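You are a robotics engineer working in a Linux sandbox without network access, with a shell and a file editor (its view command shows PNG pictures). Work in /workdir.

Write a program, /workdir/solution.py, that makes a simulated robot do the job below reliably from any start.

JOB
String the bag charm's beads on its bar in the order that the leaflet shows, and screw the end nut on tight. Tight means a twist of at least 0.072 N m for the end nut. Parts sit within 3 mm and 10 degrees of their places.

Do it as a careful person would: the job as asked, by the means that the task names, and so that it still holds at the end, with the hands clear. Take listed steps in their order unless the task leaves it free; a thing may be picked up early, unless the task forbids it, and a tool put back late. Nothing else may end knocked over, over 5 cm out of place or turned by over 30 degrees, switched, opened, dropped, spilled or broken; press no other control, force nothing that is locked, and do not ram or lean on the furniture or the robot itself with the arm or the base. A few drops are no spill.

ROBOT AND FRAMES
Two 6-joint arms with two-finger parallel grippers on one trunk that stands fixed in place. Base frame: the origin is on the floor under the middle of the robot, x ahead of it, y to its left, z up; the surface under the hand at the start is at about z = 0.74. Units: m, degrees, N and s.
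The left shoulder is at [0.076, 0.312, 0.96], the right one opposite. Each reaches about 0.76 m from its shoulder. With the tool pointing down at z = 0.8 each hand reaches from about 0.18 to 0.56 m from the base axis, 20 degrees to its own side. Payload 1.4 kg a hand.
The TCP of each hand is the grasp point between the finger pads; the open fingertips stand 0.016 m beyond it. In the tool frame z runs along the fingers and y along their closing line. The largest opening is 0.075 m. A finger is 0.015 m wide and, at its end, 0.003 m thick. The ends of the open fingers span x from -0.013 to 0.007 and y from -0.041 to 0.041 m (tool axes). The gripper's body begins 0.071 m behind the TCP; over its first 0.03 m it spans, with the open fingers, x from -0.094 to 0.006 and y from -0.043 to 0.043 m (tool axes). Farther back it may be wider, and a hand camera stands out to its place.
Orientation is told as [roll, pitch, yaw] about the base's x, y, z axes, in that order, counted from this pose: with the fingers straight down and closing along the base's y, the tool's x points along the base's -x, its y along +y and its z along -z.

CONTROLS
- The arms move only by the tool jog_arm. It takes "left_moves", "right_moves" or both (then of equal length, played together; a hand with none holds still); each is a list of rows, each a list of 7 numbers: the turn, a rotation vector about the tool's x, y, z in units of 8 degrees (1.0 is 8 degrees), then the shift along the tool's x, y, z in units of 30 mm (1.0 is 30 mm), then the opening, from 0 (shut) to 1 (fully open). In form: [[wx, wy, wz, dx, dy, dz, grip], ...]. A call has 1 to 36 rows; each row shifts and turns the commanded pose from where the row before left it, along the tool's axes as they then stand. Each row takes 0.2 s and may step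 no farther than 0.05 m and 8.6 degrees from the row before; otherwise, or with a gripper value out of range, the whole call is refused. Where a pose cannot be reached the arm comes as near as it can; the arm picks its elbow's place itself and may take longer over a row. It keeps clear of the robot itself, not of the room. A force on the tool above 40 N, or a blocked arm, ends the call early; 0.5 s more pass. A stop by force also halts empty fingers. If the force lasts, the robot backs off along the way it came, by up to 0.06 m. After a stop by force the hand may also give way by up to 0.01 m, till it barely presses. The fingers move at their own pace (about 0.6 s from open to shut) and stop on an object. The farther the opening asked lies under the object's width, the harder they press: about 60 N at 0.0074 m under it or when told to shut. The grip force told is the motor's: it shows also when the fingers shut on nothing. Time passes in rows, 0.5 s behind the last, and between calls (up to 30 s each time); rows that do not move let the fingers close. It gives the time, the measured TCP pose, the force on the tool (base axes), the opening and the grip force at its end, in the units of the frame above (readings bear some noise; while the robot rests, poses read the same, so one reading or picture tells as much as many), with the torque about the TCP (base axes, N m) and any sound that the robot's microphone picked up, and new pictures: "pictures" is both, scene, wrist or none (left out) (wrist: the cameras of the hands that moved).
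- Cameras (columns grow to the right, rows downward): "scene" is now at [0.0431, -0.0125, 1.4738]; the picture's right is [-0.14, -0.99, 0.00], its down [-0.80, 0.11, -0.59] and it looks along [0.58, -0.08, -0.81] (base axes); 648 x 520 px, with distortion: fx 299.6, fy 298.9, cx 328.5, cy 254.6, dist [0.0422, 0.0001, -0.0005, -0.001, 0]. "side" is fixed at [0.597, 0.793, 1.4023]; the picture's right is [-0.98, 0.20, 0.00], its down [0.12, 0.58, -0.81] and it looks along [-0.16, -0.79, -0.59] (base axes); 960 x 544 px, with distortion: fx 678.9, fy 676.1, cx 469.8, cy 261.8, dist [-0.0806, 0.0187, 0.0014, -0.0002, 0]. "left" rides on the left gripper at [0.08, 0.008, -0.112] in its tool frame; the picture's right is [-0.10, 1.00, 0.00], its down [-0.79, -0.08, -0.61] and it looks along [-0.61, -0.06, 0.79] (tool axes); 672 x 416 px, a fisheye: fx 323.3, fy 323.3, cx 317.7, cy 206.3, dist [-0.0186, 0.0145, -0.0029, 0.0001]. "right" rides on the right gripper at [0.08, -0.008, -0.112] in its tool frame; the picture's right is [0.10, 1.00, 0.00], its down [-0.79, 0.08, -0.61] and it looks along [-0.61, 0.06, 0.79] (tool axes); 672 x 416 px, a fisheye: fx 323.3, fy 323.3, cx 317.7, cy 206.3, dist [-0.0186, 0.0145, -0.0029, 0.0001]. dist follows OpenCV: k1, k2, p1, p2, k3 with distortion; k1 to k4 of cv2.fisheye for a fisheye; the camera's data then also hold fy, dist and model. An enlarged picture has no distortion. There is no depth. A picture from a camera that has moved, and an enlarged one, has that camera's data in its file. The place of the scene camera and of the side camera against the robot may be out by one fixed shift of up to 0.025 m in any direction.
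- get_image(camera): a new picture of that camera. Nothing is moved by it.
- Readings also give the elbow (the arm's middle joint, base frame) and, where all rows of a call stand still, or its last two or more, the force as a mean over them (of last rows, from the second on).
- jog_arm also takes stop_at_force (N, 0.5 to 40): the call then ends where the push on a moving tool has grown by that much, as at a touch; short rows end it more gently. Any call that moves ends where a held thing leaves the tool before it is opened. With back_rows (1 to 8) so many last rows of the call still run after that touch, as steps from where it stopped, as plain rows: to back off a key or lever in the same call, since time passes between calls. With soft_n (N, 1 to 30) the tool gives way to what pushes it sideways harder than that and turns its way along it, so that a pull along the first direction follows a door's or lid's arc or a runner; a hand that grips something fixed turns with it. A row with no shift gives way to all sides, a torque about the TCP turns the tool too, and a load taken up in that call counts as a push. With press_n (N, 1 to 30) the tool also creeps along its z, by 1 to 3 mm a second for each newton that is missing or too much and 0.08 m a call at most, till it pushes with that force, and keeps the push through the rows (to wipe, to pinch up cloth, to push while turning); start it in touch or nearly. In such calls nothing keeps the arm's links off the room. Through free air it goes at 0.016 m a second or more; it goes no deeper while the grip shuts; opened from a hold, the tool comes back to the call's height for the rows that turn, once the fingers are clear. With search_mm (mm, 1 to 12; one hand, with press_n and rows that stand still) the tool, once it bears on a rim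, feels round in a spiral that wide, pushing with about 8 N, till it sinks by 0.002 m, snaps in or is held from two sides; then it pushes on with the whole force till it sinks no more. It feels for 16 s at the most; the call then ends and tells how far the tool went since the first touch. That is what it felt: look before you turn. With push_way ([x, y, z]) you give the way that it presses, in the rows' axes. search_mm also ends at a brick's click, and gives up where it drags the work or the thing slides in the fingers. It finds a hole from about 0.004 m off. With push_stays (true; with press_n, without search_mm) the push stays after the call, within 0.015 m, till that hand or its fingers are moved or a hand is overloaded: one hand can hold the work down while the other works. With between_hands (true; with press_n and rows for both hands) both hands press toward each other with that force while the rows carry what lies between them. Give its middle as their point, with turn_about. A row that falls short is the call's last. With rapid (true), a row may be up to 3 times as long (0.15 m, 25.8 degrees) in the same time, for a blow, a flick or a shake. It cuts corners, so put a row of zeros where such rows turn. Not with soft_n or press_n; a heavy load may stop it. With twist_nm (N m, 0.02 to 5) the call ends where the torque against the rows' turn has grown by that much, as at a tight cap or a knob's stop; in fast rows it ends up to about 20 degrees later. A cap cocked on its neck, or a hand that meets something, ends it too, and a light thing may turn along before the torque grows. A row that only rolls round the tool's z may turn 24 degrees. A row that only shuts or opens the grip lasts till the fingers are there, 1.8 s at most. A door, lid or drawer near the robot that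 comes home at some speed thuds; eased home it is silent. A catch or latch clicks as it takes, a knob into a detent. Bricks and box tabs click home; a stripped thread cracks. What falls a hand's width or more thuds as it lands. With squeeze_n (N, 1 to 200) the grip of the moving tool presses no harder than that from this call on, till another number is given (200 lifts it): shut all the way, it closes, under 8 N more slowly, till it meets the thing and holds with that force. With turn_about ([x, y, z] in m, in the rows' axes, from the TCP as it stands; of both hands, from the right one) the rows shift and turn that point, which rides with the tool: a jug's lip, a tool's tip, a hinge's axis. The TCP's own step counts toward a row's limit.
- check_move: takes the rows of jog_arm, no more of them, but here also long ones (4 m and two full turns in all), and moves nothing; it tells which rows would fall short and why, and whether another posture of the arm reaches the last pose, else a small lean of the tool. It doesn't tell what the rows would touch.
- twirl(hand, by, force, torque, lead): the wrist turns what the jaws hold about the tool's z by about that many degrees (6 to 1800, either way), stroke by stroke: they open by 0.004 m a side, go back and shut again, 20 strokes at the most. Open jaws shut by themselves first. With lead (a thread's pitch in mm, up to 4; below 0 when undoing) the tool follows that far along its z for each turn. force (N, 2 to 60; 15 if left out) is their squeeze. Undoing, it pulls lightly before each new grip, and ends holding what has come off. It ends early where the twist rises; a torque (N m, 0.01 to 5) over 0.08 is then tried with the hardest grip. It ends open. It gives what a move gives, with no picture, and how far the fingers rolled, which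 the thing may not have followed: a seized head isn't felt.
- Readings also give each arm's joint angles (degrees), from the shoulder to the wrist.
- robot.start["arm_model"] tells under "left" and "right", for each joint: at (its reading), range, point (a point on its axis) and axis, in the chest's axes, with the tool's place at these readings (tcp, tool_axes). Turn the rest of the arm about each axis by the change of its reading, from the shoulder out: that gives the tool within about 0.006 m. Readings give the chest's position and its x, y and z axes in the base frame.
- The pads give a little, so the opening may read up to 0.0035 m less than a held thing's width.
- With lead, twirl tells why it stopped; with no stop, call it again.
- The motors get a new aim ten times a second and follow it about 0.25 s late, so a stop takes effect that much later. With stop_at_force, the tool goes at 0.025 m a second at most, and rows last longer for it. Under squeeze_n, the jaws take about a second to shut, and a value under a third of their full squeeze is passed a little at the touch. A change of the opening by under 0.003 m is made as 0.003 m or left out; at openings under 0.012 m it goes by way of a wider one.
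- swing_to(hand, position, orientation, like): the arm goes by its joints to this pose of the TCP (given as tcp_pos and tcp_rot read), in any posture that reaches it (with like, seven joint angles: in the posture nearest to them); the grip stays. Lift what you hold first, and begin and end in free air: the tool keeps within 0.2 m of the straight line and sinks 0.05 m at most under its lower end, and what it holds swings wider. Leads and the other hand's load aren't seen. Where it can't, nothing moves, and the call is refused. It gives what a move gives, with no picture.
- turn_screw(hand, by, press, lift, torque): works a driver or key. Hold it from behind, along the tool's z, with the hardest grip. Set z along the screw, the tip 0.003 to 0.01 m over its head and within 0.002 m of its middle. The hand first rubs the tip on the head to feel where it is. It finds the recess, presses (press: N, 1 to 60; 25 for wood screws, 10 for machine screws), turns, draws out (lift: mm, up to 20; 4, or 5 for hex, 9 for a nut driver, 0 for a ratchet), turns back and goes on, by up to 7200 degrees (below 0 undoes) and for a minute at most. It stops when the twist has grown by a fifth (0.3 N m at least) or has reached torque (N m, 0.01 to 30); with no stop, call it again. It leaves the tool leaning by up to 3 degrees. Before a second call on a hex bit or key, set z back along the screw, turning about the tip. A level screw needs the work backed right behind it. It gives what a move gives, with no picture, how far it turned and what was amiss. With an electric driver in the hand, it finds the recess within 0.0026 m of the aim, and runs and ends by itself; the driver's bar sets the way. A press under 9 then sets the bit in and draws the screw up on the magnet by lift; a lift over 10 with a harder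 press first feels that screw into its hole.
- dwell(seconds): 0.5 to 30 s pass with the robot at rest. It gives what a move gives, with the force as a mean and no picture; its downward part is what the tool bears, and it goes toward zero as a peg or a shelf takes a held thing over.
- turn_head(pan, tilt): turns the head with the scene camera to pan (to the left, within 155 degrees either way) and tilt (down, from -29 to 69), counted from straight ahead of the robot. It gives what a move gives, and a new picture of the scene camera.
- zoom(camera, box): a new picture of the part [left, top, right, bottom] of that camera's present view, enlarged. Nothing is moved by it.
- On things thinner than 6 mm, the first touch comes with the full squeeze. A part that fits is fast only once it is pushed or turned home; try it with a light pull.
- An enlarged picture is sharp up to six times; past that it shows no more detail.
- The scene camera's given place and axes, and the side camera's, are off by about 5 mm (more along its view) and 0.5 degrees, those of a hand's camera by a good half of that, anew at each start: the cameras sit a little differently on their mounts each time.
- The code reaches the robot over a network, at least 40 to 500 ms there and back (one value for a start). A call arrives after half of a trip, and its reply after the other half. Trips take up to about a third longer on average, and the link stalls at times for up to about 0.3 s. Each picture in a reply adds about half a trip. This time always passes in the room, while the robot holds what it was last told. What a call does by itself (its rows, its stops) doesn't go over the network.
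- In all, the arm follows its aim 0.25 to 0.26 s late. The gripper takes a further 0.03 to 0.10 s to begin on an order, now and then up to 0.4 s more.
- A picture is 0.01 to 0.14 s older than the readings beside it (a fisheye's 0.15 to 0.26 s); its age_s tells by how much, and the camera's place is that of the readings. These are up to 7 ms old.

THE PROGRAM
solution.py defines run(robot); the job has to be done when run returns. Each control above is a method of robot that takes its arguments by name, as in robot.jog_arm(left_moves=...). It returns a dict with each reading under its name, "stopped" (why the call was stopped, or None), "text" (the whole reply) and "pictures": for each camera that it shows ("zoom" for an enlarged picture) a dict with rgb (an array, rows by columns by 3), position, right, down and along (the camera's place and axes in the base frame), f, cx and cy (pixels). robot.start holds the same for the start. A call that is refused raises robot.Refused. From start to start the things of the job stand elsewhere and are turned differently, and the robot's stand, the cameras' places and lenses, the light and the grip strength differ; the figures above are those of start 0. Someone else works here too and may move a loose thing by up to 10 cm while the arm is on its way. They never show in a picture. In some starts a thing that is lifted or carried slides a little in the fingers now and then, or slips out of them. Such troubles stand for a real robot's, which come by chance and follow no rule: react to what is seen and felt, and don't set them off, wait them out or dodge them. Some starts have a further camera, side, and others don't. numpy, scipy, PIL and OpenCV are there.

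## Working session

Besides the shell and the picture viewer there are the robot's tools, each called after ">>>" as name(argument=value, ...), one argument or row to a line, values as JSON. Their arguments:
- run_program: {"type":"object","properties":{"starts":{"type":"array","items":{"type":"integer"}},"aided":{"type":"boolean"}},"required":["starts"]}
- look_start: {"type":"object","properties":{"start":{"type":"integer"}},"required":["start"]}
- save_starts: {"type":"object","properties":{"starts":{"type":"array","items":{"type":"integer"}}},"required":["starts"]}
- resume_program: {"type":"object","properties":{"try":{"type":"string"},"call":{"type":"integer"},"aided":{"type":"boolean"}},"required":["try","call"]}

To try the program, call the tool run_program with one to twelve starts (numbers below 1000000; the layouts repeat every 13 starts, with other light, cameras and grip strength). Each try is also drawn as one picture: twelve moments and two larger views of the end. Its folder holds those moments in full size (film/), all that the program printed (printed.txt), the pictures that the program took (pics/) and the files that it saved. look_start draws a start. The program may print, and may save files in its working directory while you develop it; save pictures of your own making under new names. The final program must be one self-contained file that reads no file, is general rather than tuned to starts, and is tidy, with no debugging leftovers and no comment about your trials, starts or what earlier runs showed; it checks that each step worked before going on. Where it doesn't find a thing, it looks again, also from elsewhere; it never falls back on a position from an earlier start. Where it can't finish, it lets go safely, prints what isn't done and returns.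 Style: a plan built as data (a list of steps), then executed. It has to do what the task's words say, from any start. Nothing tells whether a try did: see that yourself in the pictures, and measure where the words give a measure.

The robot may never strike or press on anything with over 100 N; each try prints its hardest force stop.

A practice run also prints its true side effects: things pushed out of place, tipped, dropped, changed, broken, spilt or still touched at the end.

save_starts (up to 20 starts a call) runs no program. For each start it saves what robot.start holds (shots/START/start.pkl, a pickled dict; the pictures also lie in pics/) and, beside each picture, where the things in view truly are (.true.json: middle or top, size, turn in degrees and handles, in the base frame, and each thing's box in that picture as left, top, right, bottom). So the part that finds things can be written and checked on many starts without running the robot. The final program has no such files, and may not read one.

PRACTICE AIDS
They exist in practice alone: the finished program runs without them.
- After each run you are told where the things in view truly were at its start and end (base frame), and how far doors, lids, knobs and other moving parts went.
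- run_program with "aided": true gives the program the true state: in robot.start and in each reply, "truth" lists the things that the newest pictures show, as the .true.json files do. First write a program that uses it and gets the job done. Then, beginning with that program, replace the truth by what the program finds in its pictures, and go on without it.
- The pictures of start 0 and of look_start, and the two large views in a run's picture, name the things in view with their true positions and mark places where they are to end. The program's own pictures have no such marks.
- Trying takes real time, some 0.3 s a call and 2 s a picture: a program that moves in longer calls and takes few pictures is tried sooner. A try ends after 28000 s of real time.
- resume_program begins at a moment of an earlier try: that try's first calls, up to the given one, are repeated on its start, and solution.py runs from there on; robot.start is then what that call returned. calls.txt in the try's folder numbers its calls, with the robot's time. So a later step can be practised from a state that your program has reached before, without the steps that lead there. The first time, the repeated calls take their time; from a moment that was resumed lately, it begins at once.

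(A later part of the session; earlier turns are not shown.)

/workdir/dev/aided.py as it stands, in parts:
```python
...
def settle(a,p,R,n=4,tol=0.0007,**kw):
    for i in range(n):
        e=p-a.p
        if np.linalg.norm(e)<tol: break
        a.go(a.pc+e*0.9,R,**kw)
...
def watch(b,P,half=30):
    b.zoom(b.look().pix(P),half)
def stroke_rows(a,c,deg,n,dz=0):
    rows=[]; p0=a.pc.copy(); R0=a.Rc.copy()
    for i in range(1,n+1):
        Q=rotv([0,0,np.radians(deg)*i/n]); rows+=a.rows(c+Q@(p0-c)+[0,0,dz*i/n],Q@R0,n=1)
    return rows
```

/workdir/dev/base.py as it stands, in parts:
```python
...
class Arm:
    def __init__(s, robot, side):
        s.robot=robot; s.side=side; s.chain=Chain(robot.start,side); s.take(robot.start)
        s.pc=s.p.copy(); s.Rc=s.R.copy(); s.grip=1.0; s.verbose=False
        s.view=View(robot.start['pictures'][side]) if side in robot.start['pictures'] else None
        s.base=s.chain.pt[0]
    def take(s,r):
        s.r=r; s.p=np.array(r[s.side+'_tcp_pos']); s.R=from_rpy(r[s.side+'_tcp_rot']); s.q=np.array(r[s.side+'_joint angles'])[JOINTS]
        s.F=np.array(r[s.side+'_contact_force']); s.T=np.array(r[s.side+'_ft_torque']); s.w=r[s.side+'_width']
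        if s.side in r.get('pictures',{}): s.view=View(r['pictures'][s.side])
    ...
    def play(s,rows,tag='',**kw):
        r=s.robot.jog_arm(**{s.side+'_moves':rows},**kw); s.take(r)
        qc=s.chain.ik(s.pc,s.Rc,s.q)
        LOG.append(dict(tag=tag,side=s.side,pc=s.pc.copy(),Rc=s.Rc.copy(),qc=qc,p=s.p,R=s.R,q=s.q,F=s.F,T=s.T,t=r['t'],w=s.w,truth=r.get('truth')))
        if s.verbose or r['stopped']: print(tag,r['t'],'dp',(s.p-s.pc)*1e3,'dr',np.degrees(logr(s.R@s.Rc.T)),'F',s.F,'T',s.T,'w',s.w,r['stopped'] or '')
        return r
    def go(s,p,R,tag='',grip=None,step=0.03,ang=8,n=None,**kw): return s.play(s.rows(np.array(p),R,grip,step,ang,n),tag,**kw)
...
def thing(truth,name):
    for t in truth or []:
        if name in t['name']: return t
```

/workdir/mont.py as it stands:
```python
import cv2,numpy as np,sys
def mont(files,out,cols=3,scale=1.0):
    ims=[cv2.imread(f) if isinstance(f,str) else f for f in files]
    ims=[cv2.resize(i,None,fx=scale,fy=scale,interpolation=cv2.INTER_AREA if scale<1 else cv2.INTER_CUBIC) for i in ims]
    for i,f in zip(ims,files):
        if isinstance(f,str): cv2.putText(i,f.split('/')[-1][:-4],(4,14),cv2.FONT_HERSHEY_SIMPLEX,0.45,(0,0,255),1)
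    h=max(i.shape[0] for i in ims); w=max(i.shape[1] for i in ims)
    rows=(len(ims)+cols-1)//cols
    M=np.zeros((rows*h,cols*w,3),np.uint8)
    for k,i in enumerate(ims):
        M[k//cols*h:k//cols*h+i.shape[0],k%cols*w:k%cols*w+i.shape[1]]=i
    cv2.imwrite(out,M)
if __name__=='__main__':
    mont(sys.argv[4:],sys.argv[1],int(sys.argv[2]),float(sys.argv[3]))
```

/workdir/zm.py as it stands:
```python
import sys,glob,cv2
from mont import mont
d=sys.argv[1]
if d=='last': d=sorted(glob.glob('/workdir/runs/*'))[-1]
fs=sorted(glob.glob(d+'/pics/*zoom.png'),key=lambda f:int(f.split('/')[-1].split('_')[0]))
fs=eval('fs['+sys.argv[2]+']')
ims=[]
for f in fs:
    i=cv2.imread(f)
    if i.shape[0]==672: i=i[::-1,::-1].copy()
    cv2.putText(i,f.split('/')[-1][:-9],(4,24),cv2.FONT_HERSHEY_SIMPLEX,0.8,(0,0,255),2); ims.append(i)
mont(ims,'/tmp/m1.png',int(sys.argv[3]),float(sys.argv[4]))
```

View /tmp/m1.png

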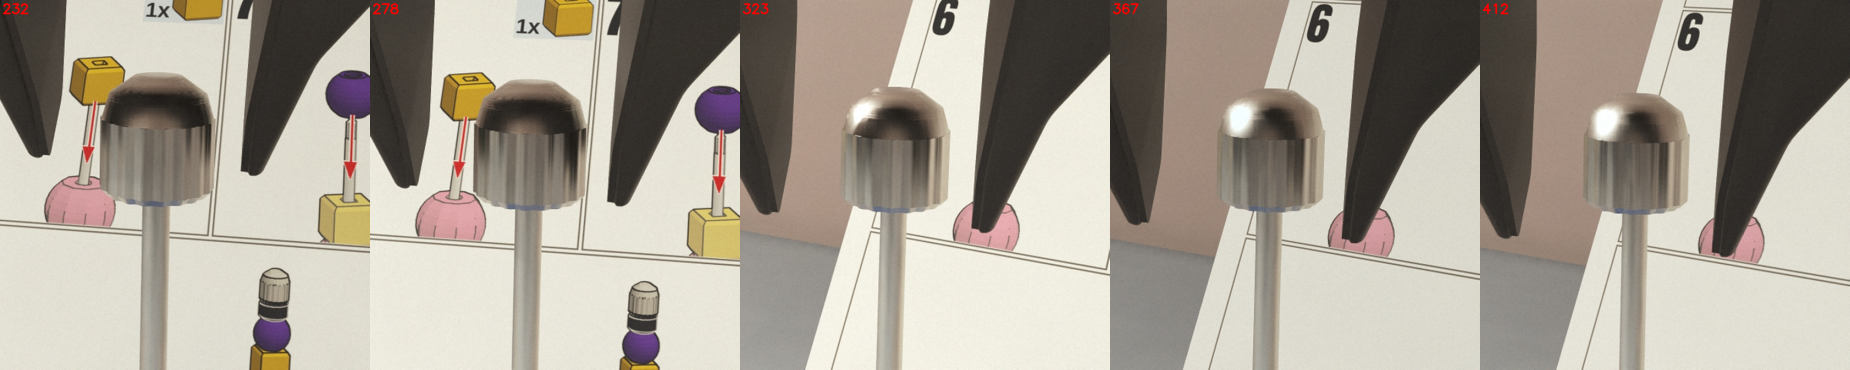

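View /tmp/m2.png

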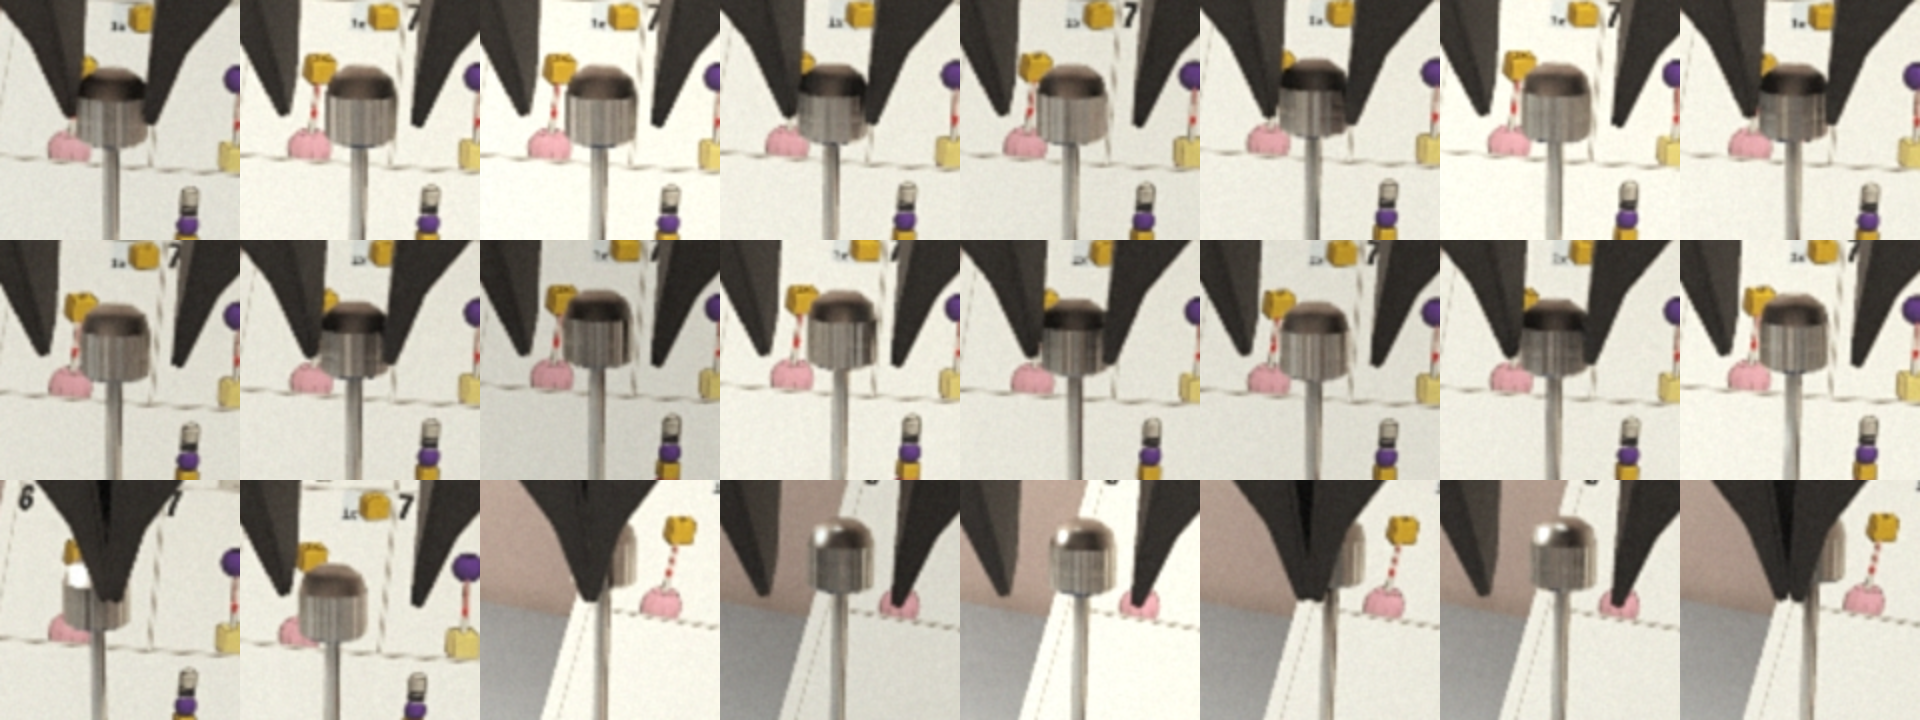

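```bash
cd /workdir; cat > dev/exp7.py <<'E'
def run(robot):
    a=Arm(robot,'right'); a.grip=0.36; a.take(robot.start)
    G=np.array([-0.002,0,0.005]); tip=np.array([0.55,0.005,0.889])
    c=np.array([0.5495,0.002,0.8895])
    a.go(c-a.Rc@G,a.Rc)
    a.play(stroke_rows(a,c,60,8))
    for k,sq in enumerate([5,5,5,5,5,5,5,5,5,8,8,12,12,16,20,25,30,40,50,60,60]):
        d0=(a.p-a.pc)*1e3
        settle(a,c-a.Rc@G,a.Rc,n=2,tol=0.0012)
        a.go(a.pc,a.Rc,grip=0,squeeze_n=sq); ff=a.r['right_finger_force']; w=a.w
        T0=a.T
        if k%4==0: watch(a,tip,56)
        r=a.play(stroke_rows(a,a.pc+a.Rc@G,-45,6)); T1=a.T
        Ts=[]
        for i in range(2): a.take(robot.dwell(seconds=0.5)); Ts.append(a.T)
        t1=thing(a.r['truth'],'nut'); b1=thing(a.r['truth'],'charm bar')
        snd=[l for l in r['text'].split('\n') if not l.startswith(('left','right','chest','head','t:'))]
        r=a.go(a.pc,a.Rc,grip=0.36); t=thing(a.r['truth'],'nut'); b=thing(a.r['truth'],'charm bar')
        print(sq,ff,w,'held',t1['centre'],t1['yaw'],b1['yaw'],'free',t['yaw'],T0[2],T1[2],np.mean(Ts,0),d0,snd)
        a.play(stroke_rows(a,a.pc+a.Rc@G,45,6))
E
cat dev/kin.py dev/base.py dev/aided.py dev/exp7.py > solution.py
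```

```text
(no output)
```

>>> resume_program(
  try="009_start0",
  call=188,
  aided=true,
)

```text
start 0: the program ran to its end; ended at 422 s after 158 calls; force stops 0; side effects: none; picture: runs/011_start0/film.png
truly, at the start (base frame, m): gold spacer bead middle [0.56, 0.209, 0.757], turned -131.0 degrees; teal round bead middle [0.568, -0.191, 0.76], turned 21.0 degrees; white hexagon bead middle [0.528, -0.19, 0.759], turned -69.0 degrees; pink melon bead middle [0.551, 0.113, 0.762], turned 86.0 degrees; yellow cube bead middle [0.581, 0.294, 0.748], turned 105.0 degrees; purple round bead middle [0.484, 0.22, 0.76], turned 172.0 degrees; black spacer bead middle [0.471, -0.129, 0.745], turned -89.0 degrees; end nut middle [0.482, -0.178, 0.76], turned -145.0 degrees
truly, at the end (base frame, m): gold spacer bead middle [0.56, 0.209, 0.757], turned -131.0 degrees; teal round bead middle [0.568, -0.191, 0.76], turned 21.0 degrees; white hexagon bead middle [0.528, -0.19, 0.759], turned -69.0 degrees; pink melon bead middle [0.551, 0.113, 0.762], turned 86.0 degrees; yellow cube bead middle [0.581, 0.294, 0.748], turned 105.0 degrees; purple round bead middle [0.484, 0.22, 0.76], turned 172.0 degrees; black spacer bead middle [0.471, -0.129, 0.745], turned -89.0 degrees; end nut middle [0.55, 0.005, 0.89], turned -89.0 degrees; charm bar middle [0.55, 0.005, 0.819], turned -91.0 degrees; beading block middle [0.55, 0.005, 0.756], turned -90.0 degrees; green hexagon bead middle [0.512, 0.125, 0.759], turned -90.0 degrees; red round bead middle [0.568, -0.14, 0.76], turned -90.0 degrees; bead board middle [0.54, -0.165, 0.749], turned -90.0 degrees; bead board middle [0.54, 0.175, 0.749], turned -90.0 degrees; bag charm leaflet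 middle [0.746, -0.113, 0.873], turned -92.0 degrees
5 6.6 0.0151 held [0.553, 0.002, 0.891] 157.0 -90.0 free 157.0 0.03 0.07 [0.04 0.02 0.05] [-1.99  2.89  2.69] []
5 7.2 0.0151 held [0.553, 0.001, 0.891] 112.0 -90.0 free 113.0 -0.05 0.12 [0.06 0.01 0.01] [-2.57  2.99  1.51] []
5 6.1 0.0151 held [0.554, 0.002, 0.891] 69.0 -90.0 free 69.0 -0.01 0.09 [-0.01  0.01  0.04] [-2.88  3.74  3.18] []
5 7.7 0.0153 held [0.553, 0.002, 0.891] 25.0 -90.0 free 25.0 0.01 0.04 [0.06 0.02 0.06] [-4.43  2.77  1.35] []
5 6.2 0.0153 held [0.553, 0.001, 0.891] -19.0 -90.0 free -19.0 -0.01 0.07 [0.03 0.01 0.03] [-3.74  2.53  1.34] []
5 7.3 0.0153 held [0.554, 0.001, 0.891] -64.0 -90.0 free -64.0 0.04 0.11 [ 0.03 -0.03  0.06] [-4.24  2.53  1.64] []
5 6.4 0.0151 held [0.552, 0.0, 0.89] -78.0 -91.0 free -78.0 -0.02 0.07 [ 0.01 -0.01  0.04] [-5.64  3.23  0.64] []
5 6.7 0.0155 held [0.55, 0.001, 0.89] -79.0 -91.0 free -78.0 -0.03 0.08 [0.04 0.01 0.04] [-4.46  1.41  2.03] []
5 6.6 0.0155 held [0.55, 0.001, 0.89] -79.0 -91.0 free -79.0 0.02 0.04 [0.01 0.02 0.03] [-5.46  1.71  1.53] []
8 11.3 0.0153 held [0.55, 0.001, 0.89] -89.0 -91.0 free -89.0 0.04 0.07 [ 0.03 -0.01  0.06] [-6.26  1.41  0.33] []
8 10.9 0.0158 held [0.55, 0.001, 0.89] -89.0 -91.0 free -89.0 0.0 0.1 [0.   0.01 0.12] [-6.09  1.45  1.84] []
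12 16.0 0.0155 held [0.55, 0.001, 0.89] -89.0 -91.0 free -89.0 0.03 0.14 [0.   0.01 0.11] [-7.28  2.24  1.18] []
12 16.1 0.0155 held [0.55, 0.002, 0.89] -89.0 -91.0 free -88.0 0.01 0.1 [ 0.01 -0.01  0.08] [-6.84  0.45  1.92] []
16 15.1 0.0155 held [0.55, 0.001, 0.89] -89.0 -91.0 free -88.0 0.02 0.15 [-0.01 -0.01  0.12] [-7.26  1.61  2.64] []
20 17.5 0.0155 held [0.55, 0.001, 0.89] -89.0 -91.0 free -89.0 -0.01 0.14 [0.02 0.01 0.09] [-8.01  0.11  1.55] []
25 21.4 0.0153 held [0.55, 0.001, 0.89] -89.0 -91.0 free -88.0 0.0 0.16 [0.01 0.01 0.12] [-8.41  0.14  1.24] []
30 28.9 0.0153 held [0.55, 0.002, 0.89] -89.0 -91.0 free -88.0 -0.01 0.2 [ 0.03 -0.06  0.13] [-8.41  0.94  3.14] []
40 38.2 0.0151 held [0.55, 0.002, 0.89] -89.0 -91.0 free -89.0 0.0 0.21 [-0.01 -0.03  0.19] [-9.55  0.06  1.58] []
50 49.4 0.0151 held [0.551, 0.004, 0.89] -89.0 -91.0 free -88.0 0.03 0.24 [-0.04 -0.01  0.24] [-10.41   0.19   0.71] []
60 59.8 0.0149 held [0.552, 0.004, 0.89] -89.0 -91.0 free -88.0 0.0 0.3 [-0.04 -0.03  0.27] [-10.78   0.09   1.68] []
60 60.5 0.0149 held [0.55, 0.004, 0.89] -89.0 -91.0 free -89.0 0.02 0.31 [-0.08 -0.01  0.26] [-10.58  -0.61   2.38] []
```

```bash
cd /workdir; python3 zm.py last : 6 0.45; cat $(ls -d runs/* | tail -1)/printed.txt | head -6
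```

```text
5 6.6 0.0151 held [0.553, 0.002, 0.891] 157.0 -90.0 free 157.0 0.03 0.07 [0.04 0.02 0.05] [-1.99  2.89  2.69] []
5 7.2 0.0151 held [0.553, 0.001, 0.891] 112.0 -90.0 free 113.0 -0.05 0.12 [0.06 0.01 0.01] [-2.57  2.99  1.51] []
5 6.1 0.0151 held [0.554, 0.002, 0.891] 69.0 -90.0 free 69.0 -0.01 0.09 [-0.01  0.01  0.04] [-2.88  3.74  3.18] []
5 7.7 0.0153 held [0.553, 0.002, 0.891] 25.0 -90.0 free 25.0 0.01 0.04 [0.06 0.02 0.06] [-4.43  2.77  1.35] []
5 6.2 0.0153 held [0.553, 0.001, 0.891] -19.0 -90.0 free -19.0 -0.01 0.07 [0.03 0.01 0.03] [-3.74  2.53  1.34] []
5 7.3 0.0153 held [0.554, 0.001, 0.891] -64.0 -90.0 free -64.0 0.04 0.11 [ 0.03 -0.03  0.06] [-4.24  2.53  1.64] []
```

View /tmp/m1.png

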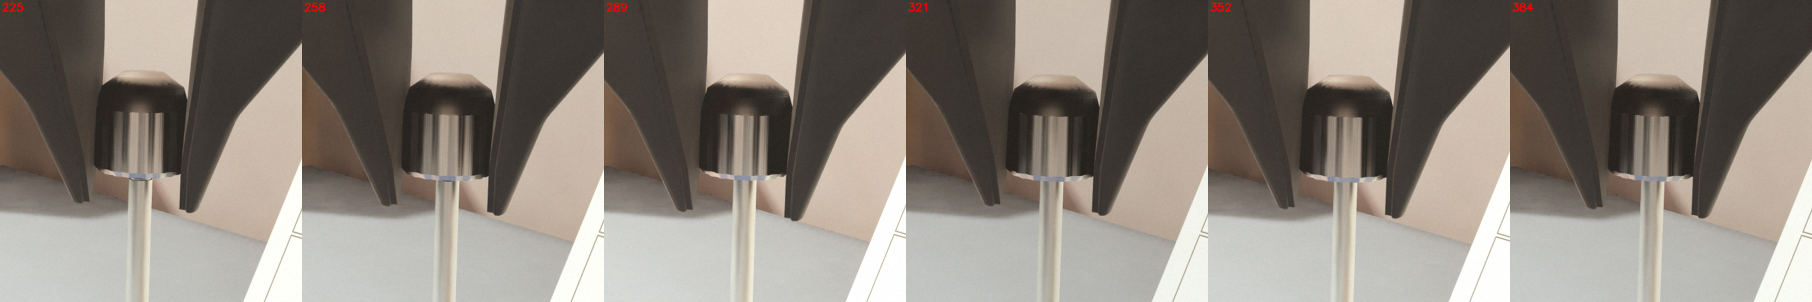

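```bash
cd /workdir; cat > dev/kin.py <<'E'
import numpy as np, cv2, pickle, time
from scipy.spatial.transform import Rotation as Rot
DOWN = np.diag([-1.0, 1.0, -1.0])
UP = np.array([0.0, 0.0, 1.0])
JOINTS = [0, 1, 3, 4, 5, 6]
def rotv(v): return Rot.from_rotvec(v).as_matrix()
def logr(R): return Rot.from_matrix(R).as_rotvec()
def unit(v): return np.asarray(v, float) / np.linalg.norm(v,axis=-1,keepdims=True)
def from_rpy(rpy): return Rot.from_euler('xyz', rpy, degrees=True).as_matrix() @ DOWN
def to_rpy(R): return Rot.from_matrix(R @ DOWN).as_euler('xyz', degrees=True)
def lean(yaw, tilt, roll=0):
    return Rot.from_euler('ZYX', [yaw, -tilt, roll], degrees=True).as_matrix() @ DOWN
def wrap(a): return (a + 180.0) % 360.0 - 180.0
class Chain:
    """Closed-form kinematics: a turntable, three parallel joints, and two wrist joints whose axes meet."""
    def __init__(self, start, side):
        model = start['arm_model'][side]
        origin, axes = np.array(start['chest position']), np.array(start['chest axes'])
        self.at = np.array(model['at'])[JOINTS]
        self.low, self.high = np.array(model['range'])[JOINTS].T
        self.points = np.array(model['point'])[JOINTS] @ axes + origin
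        self.axes = unit(np.array(model['axis'])[JOINTS] @ axes)
        self.tcp = np.array(model['tcp']) @ axes + origin
        self.tool = Rot.from_matrix((np.array(model['tool_axes']) @ axes).T).as_matrix()
        self.base = self.points[0]
        wrist = self.points[5] + self.axes[5] * (self.axes[5] @ (self.points[4] - self.points[5]))
        self.wrist = (wrist - self.tcp) @ self.tool
        self.shoulder = self.points[1] - self.base
        self.links = np.linalg.norm(np.diff([*self.points[1:4], wrist], axis=0), axis=1)
        self.sense = np.sign([self.axes[0, 2], 1, 1, 1, 1, 1])
        self.zero = self._angles(self.tcp, self.tool)[0]
        nudged = [self._angles(*self.forward(self.at + step))[0] for step in np.eye(6)]
        self.sense = np.sign(np.diag(wrap(np.array(nudged) - self.zero)))
    def forward(self, q):
        R, t = np.eye(3), np.zeros(3)
        for turn, point in zip(rotv(self.axes * np.radians(q - self.at)[:, None]), self.points):
            t, R = t + R @ (point - turn @ point), R @ turn
        return R @ self.tcp + t, R @ self.tool
    def _angles(self, p, R):
        w = p + R @ self.wrist - self.base
        turn = np.arctan2(w[..., 1], w[..., 0])
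        out = np.stack([np.cos(turn), np.sin(turn), 0 * turn], -1)
        side = np.cross(UP, out)
        z = R[..., 2]
        pitch = np.arctan2(z[..., 2], (z * out).sum(-1))
        swing = np.arcsin(np.clip((z * side).sum(-1), -1, 1))
        roll = np.arctan2(-(R[..., 0] * side).sum(-1), (R[..., 1] * side).sum(-1))
        upper, fore, hand = self.links
        r = np.hypot(w[..., 0], w[..., 1]) - np.hypot(*self.shoulder[:2]) - hand * np.cos(pitch)
        h = w[..., 2] - self.shoulder[2] - hand * np.sin(pitch)
        cos_bend = (r * r + h * h - upper ** 2 - fore ** 2) / (2 * upper * fore)
        bend = np.arccos(np.clip(cos_bend, -1, 1))
        lift = np.arctan2(h, r) + np.arctan2(fore * np.sin(bend), upper + fore * np.cos(bend))
        return np.degrees(np.stack([turn, lift, bend, pitch - lift + bend, swing, roll], -1)), r
    def inverse(self, p, R):
        angles, _ = self._angles(np.asarray(p, float), R)
        return self.at + self.sense * wrap(angles - self.zero)
    def margin(self, p, R):
        q = self.inverse(p, R)
        return np.minimum(q - self.low, self.high - q).min(-1)
    def ik(self,p,R,q=None):
        return self.inverse(p,R) if self.margin(p,R)>0 else None
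E
sed -i 's/s.base=s.chain.pt\[0\]/s.base=s.chain.base/' dev/base.py
cat > /tmp/c.py <<'E'
exec(open('/workdir/dev/kin.py').read())
np.set_printoptions(precision=2,suppress=True,linewidth=150)
for s in [0,1]:
  d=pickle.load(open(f'/workdir/shots/{s}/start.pkl','rb'))
  for side in ['left','right']:
    c=Chain(d,side); print(c.links,c.wrist*1e3,c.zero,c.sense)
    for q in [[30,45,66,30,64,-29],[10,17,102,31,54,-45],[-20,60,40,70,130,100]]:
        q=np.array(q,float); p,R=c.forward(q); print(c.inverse(p,R)-q)
c=Chain(pickle.load(open(f'/workdir/shots/0/start.pkl','rb')),'left')
print(c.inverse([0.4693, 0.1595, 0.9304],from_rpy([0.0, -44.9, -64.9])),'[9.5, 17.3, 102.2, 31.0, 54.5, -45.8]')
print(c.inverse([0.9, 0.1595, 0.9304],from_rpy([0.0, -44.9, -64.9])))
E
python3 /tmp/c.py
```

```text
[0.26 0.25 0.07] [ -44.01    0.04 -166.34] [ 36.14  85.73  82.82 -92.47   0.45 -36.04] [-1. -1.  1. -1.  1.  1.]
[ 0.   -0.    0.01 -0.01 -0.    0.  ]
[ 0.   -0.    0.   -0.01 -0.    0.  ]
[-0.   -0.    0.02 -0.01 -0.   -0.  ]
[0.26 0.25 0.07] [ -43.92   -0.04 -166.3 ] [-30.22  85.5   82.8  -92.35  -0.67  30.12] [ 1. -1.  1. -1. -1. -1.]
[ 0.    0.    0.01 -0.01 -0.    0.  ]
[ 0.    0.01  0.   -0.   -0.    0.  ]
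[ 0.01 -0.02  0.04 -0.03 -0.    0.01]
[0.26 0.25 0.07] [ -44.04    0.04 -166.32] [-25.91  82.96  79.62 -93.44  -0.26  25.96] [-1. -1.  1. -1.  1.  1.]
[ 0.    0.01 -0.01 -0.   -0.    0.  ]
[ 0.    0.01 -0.   -0.01 -0.    0.  ]
[ 0.   -0.   -0.01  0.01 -0.    0.01]
[0.26 0.25 0.07] [ -44.04    0.03 -166.4 ] [ 30.39  75.38  70.55 -94.73   0.3  -30.31] [ 1. -1.  1. -1. -1. -1.]
[ 0.  0. -0.  0. -0.  0.]
[ 0.  0. -0.  0. -0.  0.]
[ 0.    0.01 -0.02  0.01  0.    0.  ]
[  9.51  17.3  102.15  31.05  54.48 -45.75] [9.5, 17.3, 102.2, 31.0, 54.5, -45.8]
[  4.44  76.13  13.76  63.94  52.12 -51.33]
```

```bash
cd /workdir && ls -la . dev runs && cat dev/kin.py dev/base.py dev/aided.py
```

```text
.:
total 48
drwxr-xr-x  7 agent agent 4096 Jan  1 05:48 .
drwxr-xr-x 22 root  root  4096 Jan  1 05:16 ..
drwxr-xr-x  2 agent agent 4096 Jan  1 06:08 dev
-rw-r--r--  1 agent agent  766 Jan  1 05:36 mont.py
drwxr-xr-x  2 agent agent 4096 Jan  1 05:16 pics
drwxr-xr-x 13 agent agent 4096 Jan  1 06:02 runs
drwxr-xr-x 21 agent agent 4096 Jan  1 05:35 shots
-rw-r--r--  1 agent agent 8199 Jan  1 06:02 solution.py
drwxr-xr-x  3 agent agent 4096 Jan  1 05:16 start0
-rw-r--r--  1 agent agent  485 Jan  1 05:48 zm.py

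dev:
total 48
drwxr-xr-x 2 agent agent 4096 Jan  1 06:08 .
drwxr-xr-x 7 agent agent 4096 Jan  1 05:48 ..
-rw-r--r-- 1 agent agent 1577 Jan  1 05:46 aided.py
-rw-r--r-- 1 agent agent 3418 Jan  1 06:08 base.py
-rw-r--r-- 1 agent agent 2478 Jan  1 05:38 exp1.py
-rw-r--r-- 1 agent agent 1267 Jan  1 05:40 exp2.py
-rw-r--r-- 1 agent agent  611 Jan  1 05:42 exp3.py
-rw-r--r-- 1 agent agent 1129 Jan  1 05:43 exp4.py
-rw-r--r-- 1 agent agent  796 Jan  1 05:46 exp5.py
-rw-r--r-- 1 agent agent 1215 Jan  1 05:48 exp6.py
-rw-r--r-- 1 agent agent 1111 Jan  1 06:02 exp7.py
-rw-r--r-- 1 agent agent 3588 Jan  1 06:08 kin.py

runs:
total 52
drwxr-xr-x 13 agent agent 4096 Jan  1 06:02 .
drwxr-xr-x  7 agent agent 4096 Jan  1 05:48 ..
drwxr-xr-x  4 agent agent 4096 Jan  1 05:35 002_start0
drwxr-xr-x  4 agent agent 4096 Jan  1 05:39 004_start0
drwxr-xr-x  4 agent agent 4096 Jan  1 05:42 005_start0
drwxr-xr-x  4 agent agent 4096 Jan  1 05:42 005_start1
drwxr-xr-x  4 agent agent 4096 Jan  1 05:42 005_start8
drwxr-xr-x  4 agent agent 4096 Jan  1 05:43 006_start0
drwxr-xr-x  4 agent agent 4096 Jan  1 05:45 007_start0
drwxr-xr-x  4 agent agent 4096 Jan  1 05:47 008_start0
drwxr-xr-x  4 agent agent 4096 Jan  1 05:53 009_start0
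drwxr-xr-x  4 agent agent 4096 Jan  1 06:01 010_start0
drwxr-xr-x  4 agent agent 4096 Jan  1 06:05 011_start0
import numpy as np, cv2, pickle, time
from scipy.spatial.transform import Rotation as Rot
DOWN = np.diag([-1.0, 1.0, -1.0])
UP = np.array([0.0, 0.0, 1.0])
JOINTS = [0, 1, 3, 4, 5, 6]
def rotv(v): return Rot.from_rotvec(v).as_matrix()
def logr(R): return Rot.from_matrix(R).as_rotvec()
def unit(v): return np.asarray(v, float) / np.linalg.norm(v,axis=-1,keepdims=True)
def from_rpy(rpy): return Rot.from_euler('xyz', rpy, degrees=True).as_matrix() @ DOWN
def to_rpy(R): return Rot.from_matrix(R @ DOWN).as_euler('xyz', degrees=True)
def lean(yaw, tilt, roll=0):
    return Rot.from_euler('ZYX', [yaw, -tilt, roll], degrees=True).as_matrix() @ DOWN
def wrap(a): return (a + 180.0) % 360.0 - 180.0
class Chain:
    """Closed-form kinematics: a turntable, three parallel joints, and two wrist joints whose axes meet."""
    def __init__(self, start, side):
        model = start['arm_model'][side]
        origin, axes = np.array(start['chest position']), np.array(start['chest axes'])
        self.at = np.array(model['at'])[JOINTS]
        self.low, self.high = np.array(model['range'])[JOINTS].T
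        self.points = np.array(model['point'])[JOINTS] @ axes + origin
        self.axes = unit(np.array(model['axis'])[JOINTS] @ axes)
        self.tcp = np.array(model['tcp']) @ axes + origin
        self.tool = Rot.from_matrix((np.array(model['tool_axes']) @ axes).T).as_matrix()
        self.base = self.points[0]
        wrist = self.points[5] + self.axes[5] * (self.axes[5] @ (self.points[4] - self.points[5]))
        self.wrist = (wrist - self.tcp) @ self.tool
        self.shoulder = self.points[1] - self.base
        self.links = np.linalg.norm(np.diff([*self.points[1:4], wrist], axis=0), axis=1)
        self.sense = np.sign([self.axes[0, 2], 1, 1, 1, 1, 1])
        self.zero = self._angles(self.tcp, self.tool)[0]
        nudged = [self._angles(*self.forward(self.at + step))[0] for step in np.eye(6)]
        self.sense = np.sign(np.diag(wrap(np.array(nudged) - self.zero)))
    def forward(self, q):
        R, t = np.eye(3), np.zeros(3)
        for turn, point in zip(rotv(self.axes * np.radians(q - self.at)[:, None]), self.points):
            t, R = t + R @ (point - turn @ point), R @ turn
        return R @ self.tcp + t, R @ self.tool
    def _angles(self, p, R):
        w = p + R @ self.wrist - self.base
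        turn = np.arctan2(w[..., 1], w[..., 0])
        out = np.stack([np.cos(turn), np.sin(turn), 0 * turn], -1)
        side = np.cross(UP, out)
        z = R[..., 2]
        pitch = np.arctan2(z[..., 2], (z * out).sum(-1))
        swing = np.arcsin(np.clip((z * side).sum(-1), -1, 1))
        roll = np.arctan2(-(R[..., 0] * side).sum(-1), (R[..., 1] * side).sum(-1))
        upper, fore, hand = self.links
        r = np.hypot(w[..., 0], w[..., 1]) - np.hypot(*self.shoulder[:2]) - hand * np.cos(pitch)
        h = w[..., 2] - self.shoulder[2] - hand * np.sin(pitch)
        cos_bend = (r * r + h * h - upper ** 2 - fore ** 2) / (2 * upper * fore)
        bend = np.arccos(np.clip(cos_bend, -1, 1))
        lift = np.arctan2(h, r) + np.arctan2(fore * np.sin(bend), upper + fore * np.cos(bend))
        return np.degrees(np.stack([turn, lift, bend, pitch - lift + bend, swing, roll], -1)), r
    def inverse(self, p, R):
        angles, _ = self._angles(np.asarray(p, float), R)
        return self.at + self.sense * wrap(angles - self.zero)
    def margin(self, p, R):
        q = self.inverse(p, R)
        return np.minimum(q - self.low, self.high - q).min(-1)
    def ik(self,p,R,q=None):
        return self.inverse(p,R) if self.margin(p,R)>0 else None
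np.set_printoptions(precision=2,suppress=True,linewidth=170)
LOG=[]
class View:
    def __init__(s,pic):
        s.rgb=pic.get('rgb'); s.o=np.array(pic['position'],float)
        s.R=Rot.from_matrix(np.array([pic['right'],pic['down'],pic['along']]).T).as_matrix()
        s.K=np.array([[pic['f'],0,pic['cx']],[0,pic.get('fy',pic['f']),pic['cy']],[0,0,1.]])
        s.model=pic.get('model'); s.dist=np.array(pic.get('dist',np.zeros(5)),float)
    def pix_cam(s,C):
        C=np.asarray(C,float); sh=C.shape[:-1]; C=C.reshape(-1,1,3)
        f=cv2.fisheye.projectPoints if s.model=='fisheye' else cv2.projectPoints
        return f(C,np.zeros(3),np.zeros(3),s.K,s.dist)[0].reshape(*sh,2)
    def pix(s,P): return s.pix_cam((np.asarray(P,float)-s.o)@s.R)
    def ray_cam(s,uv):
        uv=np.asarray(uv,float); sh=uv.shape[:-1]; uv=uv.reshape(-1,1,2)
        f=cv2.fisheye.undistortPoints if s.model=='fisheye' else cv2.undistortPoints
        n=f(uv,s.K,s.dist).reshape(*sh,2)
        d=np.concatenate([n,np.ones((*sh,1))],-1)
        return d/np.linalg.norm(d,axis=-1,keepdims=True)
    def ray(s,uv): return s.ray_cam(uv)@s.R.T
class Arm:
    def __init__(s, robot, side):
        s.robot=robot; s.side=side; s.chain=Chain(robot.start,side); s.take(robot.start)
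        s.pc=s.p.copy(); s.Rc=s.R.copy(); s.grip=1.0; s.verbose=False
        s.view=View(robot.start['pictures'][side]) if side in robot.start['pictures'] else None
        s.base=s.chain.base
    def take(s,r):
        s.r=r; s.p=np.array(r[s.side+'_tcp_pos']); s.R=from_rpy(r[s.side+'_tcp_rot']); s.q=np.array(r[s.side+'_joint angles'])[JOINTS]
        s.F=np.array(r[s.side+'_contact_force']); s.T=np.array(r[s.side+'_ft_torque']); s.w=r[s.side+'_width']
        if s.side in r.get('pictures',{}): s.view=View(r['pictures'][s.side])
    def az(s,p): return np.degrees(np.arctan2(p[1]-s.base[1],p[0]-s.base[0]))
    def rows(s,p,R,grip=None,step=0.03,ang=8,n=None):
        if grip is not None: s.grip=grip
        w=logr(R@s.Rc.T); d=p-s.pc
        n=n or int(max(1,np.ceil(np.linalg.norm(d)/step),np.ceil(np.degrees(np.linalg.norm(w))/ang)))
        out=[]
        for i in range(n):
            out.append([*(np.degrees(s.Rc.T@w/n)/8),*(s.Rc.T@d/n/0.03),s.grip])
            s.Rc=rotv(w/n)@s.Rc
        s.pc=np.array(p,float); s.Rc=R.copy()
        return [[float(x) for x in r] for r in out]
    def play(s,rows,tag='',**kw):
        r=s.robot.jog_arm(**{s.side+'_moves':rows},**kw); s.take(r)
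        qc=s.chain.ik(s.pc,s.Rc,s.q)
        LOG.append(dict(tag=tag,side=s.side,pc=s.pc.copy(),Rc=s.Rc.copy(),qc=qc,p=s.p,R=s.R,q=s.q,F=s.F,T=s.T,t=r['t'],w=s.w,truth=r.get('truth')))
        if s.verbose or r['stopped']: print(tag,r['t'],'dp',(s.p-s.pc)*1e3,'dr',np.degrees(logr(s.R@s.Rc.T)),'F',s.F,'T',s.T,'w',s.w,r['stopped'] or '')
        return r
    def go(s,p,R,tag='',grip=None,step=0.03,ang=8,n=None,**kw): return s.play(s.rows(np.array(p),R,grip,step,ang,n),tag,**kw)
    def look(s):
        r=s.robot.get_image(camera=s.side); s.view=View(r['pictures'][s.side]); s.truth=r.get('truth'); return s.view
    def zoom(s,uv,half):
        hx=half
        r=s.robot.zoom(camera=s.side,box=[int(max(0,uv[0]-hx)),int(max(0,uv[1]-half)),int(min(671,uv[0]+hx)),int(min(415,uv[1]+half))])
        s.truth=r.get('truth')
        return View(r['pictures']['zoom'])
def thing(truth,name):
    for t in truth or []:
        if name in t['name']: return t
CORNER=np.array([0.005,0,0.016])
def settle(a,p,R,n=4,tol=0.0007,**kw):
    for i in range(n):
        e=p-a.p
        if np.linalg.norm(e)<tol: break
        a.go(a.pc+e*0.9,R,**kw)
def tr(a,name):
    a.look(); return thing(a.truth,name)
def show(a,name,tag=''):
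    t=tr(a,name); b=thing(a.truth,'charm bar'); k=thing(a.truth,'block')
    print(tag,t and (t['centre'],t['yaw'],t['tilt']),'bar',b and (b['centre'],b['yaw'],b['tilt']),'F',a.F,'dp',(a.p-a.pc)*1e3,'w',a.w, a.r.get('sound') or '')
    return t
def pick(a,name,t,tilt,sq=30,clear=0.002,yaw=None):
    c=np.array(t['centre']); R=lean(a.az(c) if yaw is None else yaw,tilt)
    foot=np.array([c[0],c[1],t['foot_top_z'][0]+clear]); p=foot-R@CORNER
    a.go(p+[0,0,0.1],R,grip=(t['size'][0]+0.014)/0.075)
    a.go(p+[0,0,0.025],R); a.go(p+[0,0,0.003],R,step=0.01); settle(a,p,R)
    a.zoom(a.look().pix(c),35)
    a.go(a.pc,R,grip=0,squeeze_n=sq); print('grip',a.w,a.r[a.side+'_finger_force'])
    show(a,name,'shut')
    a.go(a.pc+[0,0,0.03],R,step=0.01); t=show(a,name,'up')
    a.zoom(a.view.pix(t['centre']),35)
    return R
def servo(a,name,goal,R,n=8):
    for i in range(n):
        t=tr(a,name); e=goal-np.array(t['centre'])
        if np.abs(e[:2]).max()<0.0005 and abs(e[2])<0.002: break
        a.go(a.pc+e*0.8,R)
    show(a,name,'servo')
def watch(b,P,half=30):
    b.zoom(b.look().pix(P),half)
def stroke_rows(a,c,deg,n,dz=0):
    rows=[]; p0=a.pc.copy(); R0=a.Rc.copy()
    for i in range(1,n+1):
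        Q=rotv([0,0,np.radians(deg)*i/n]); rows+=a.rows(c+Q@(p0-c)+[0,0,dz*i/n],Q@R0,n=1)
    return rows
```

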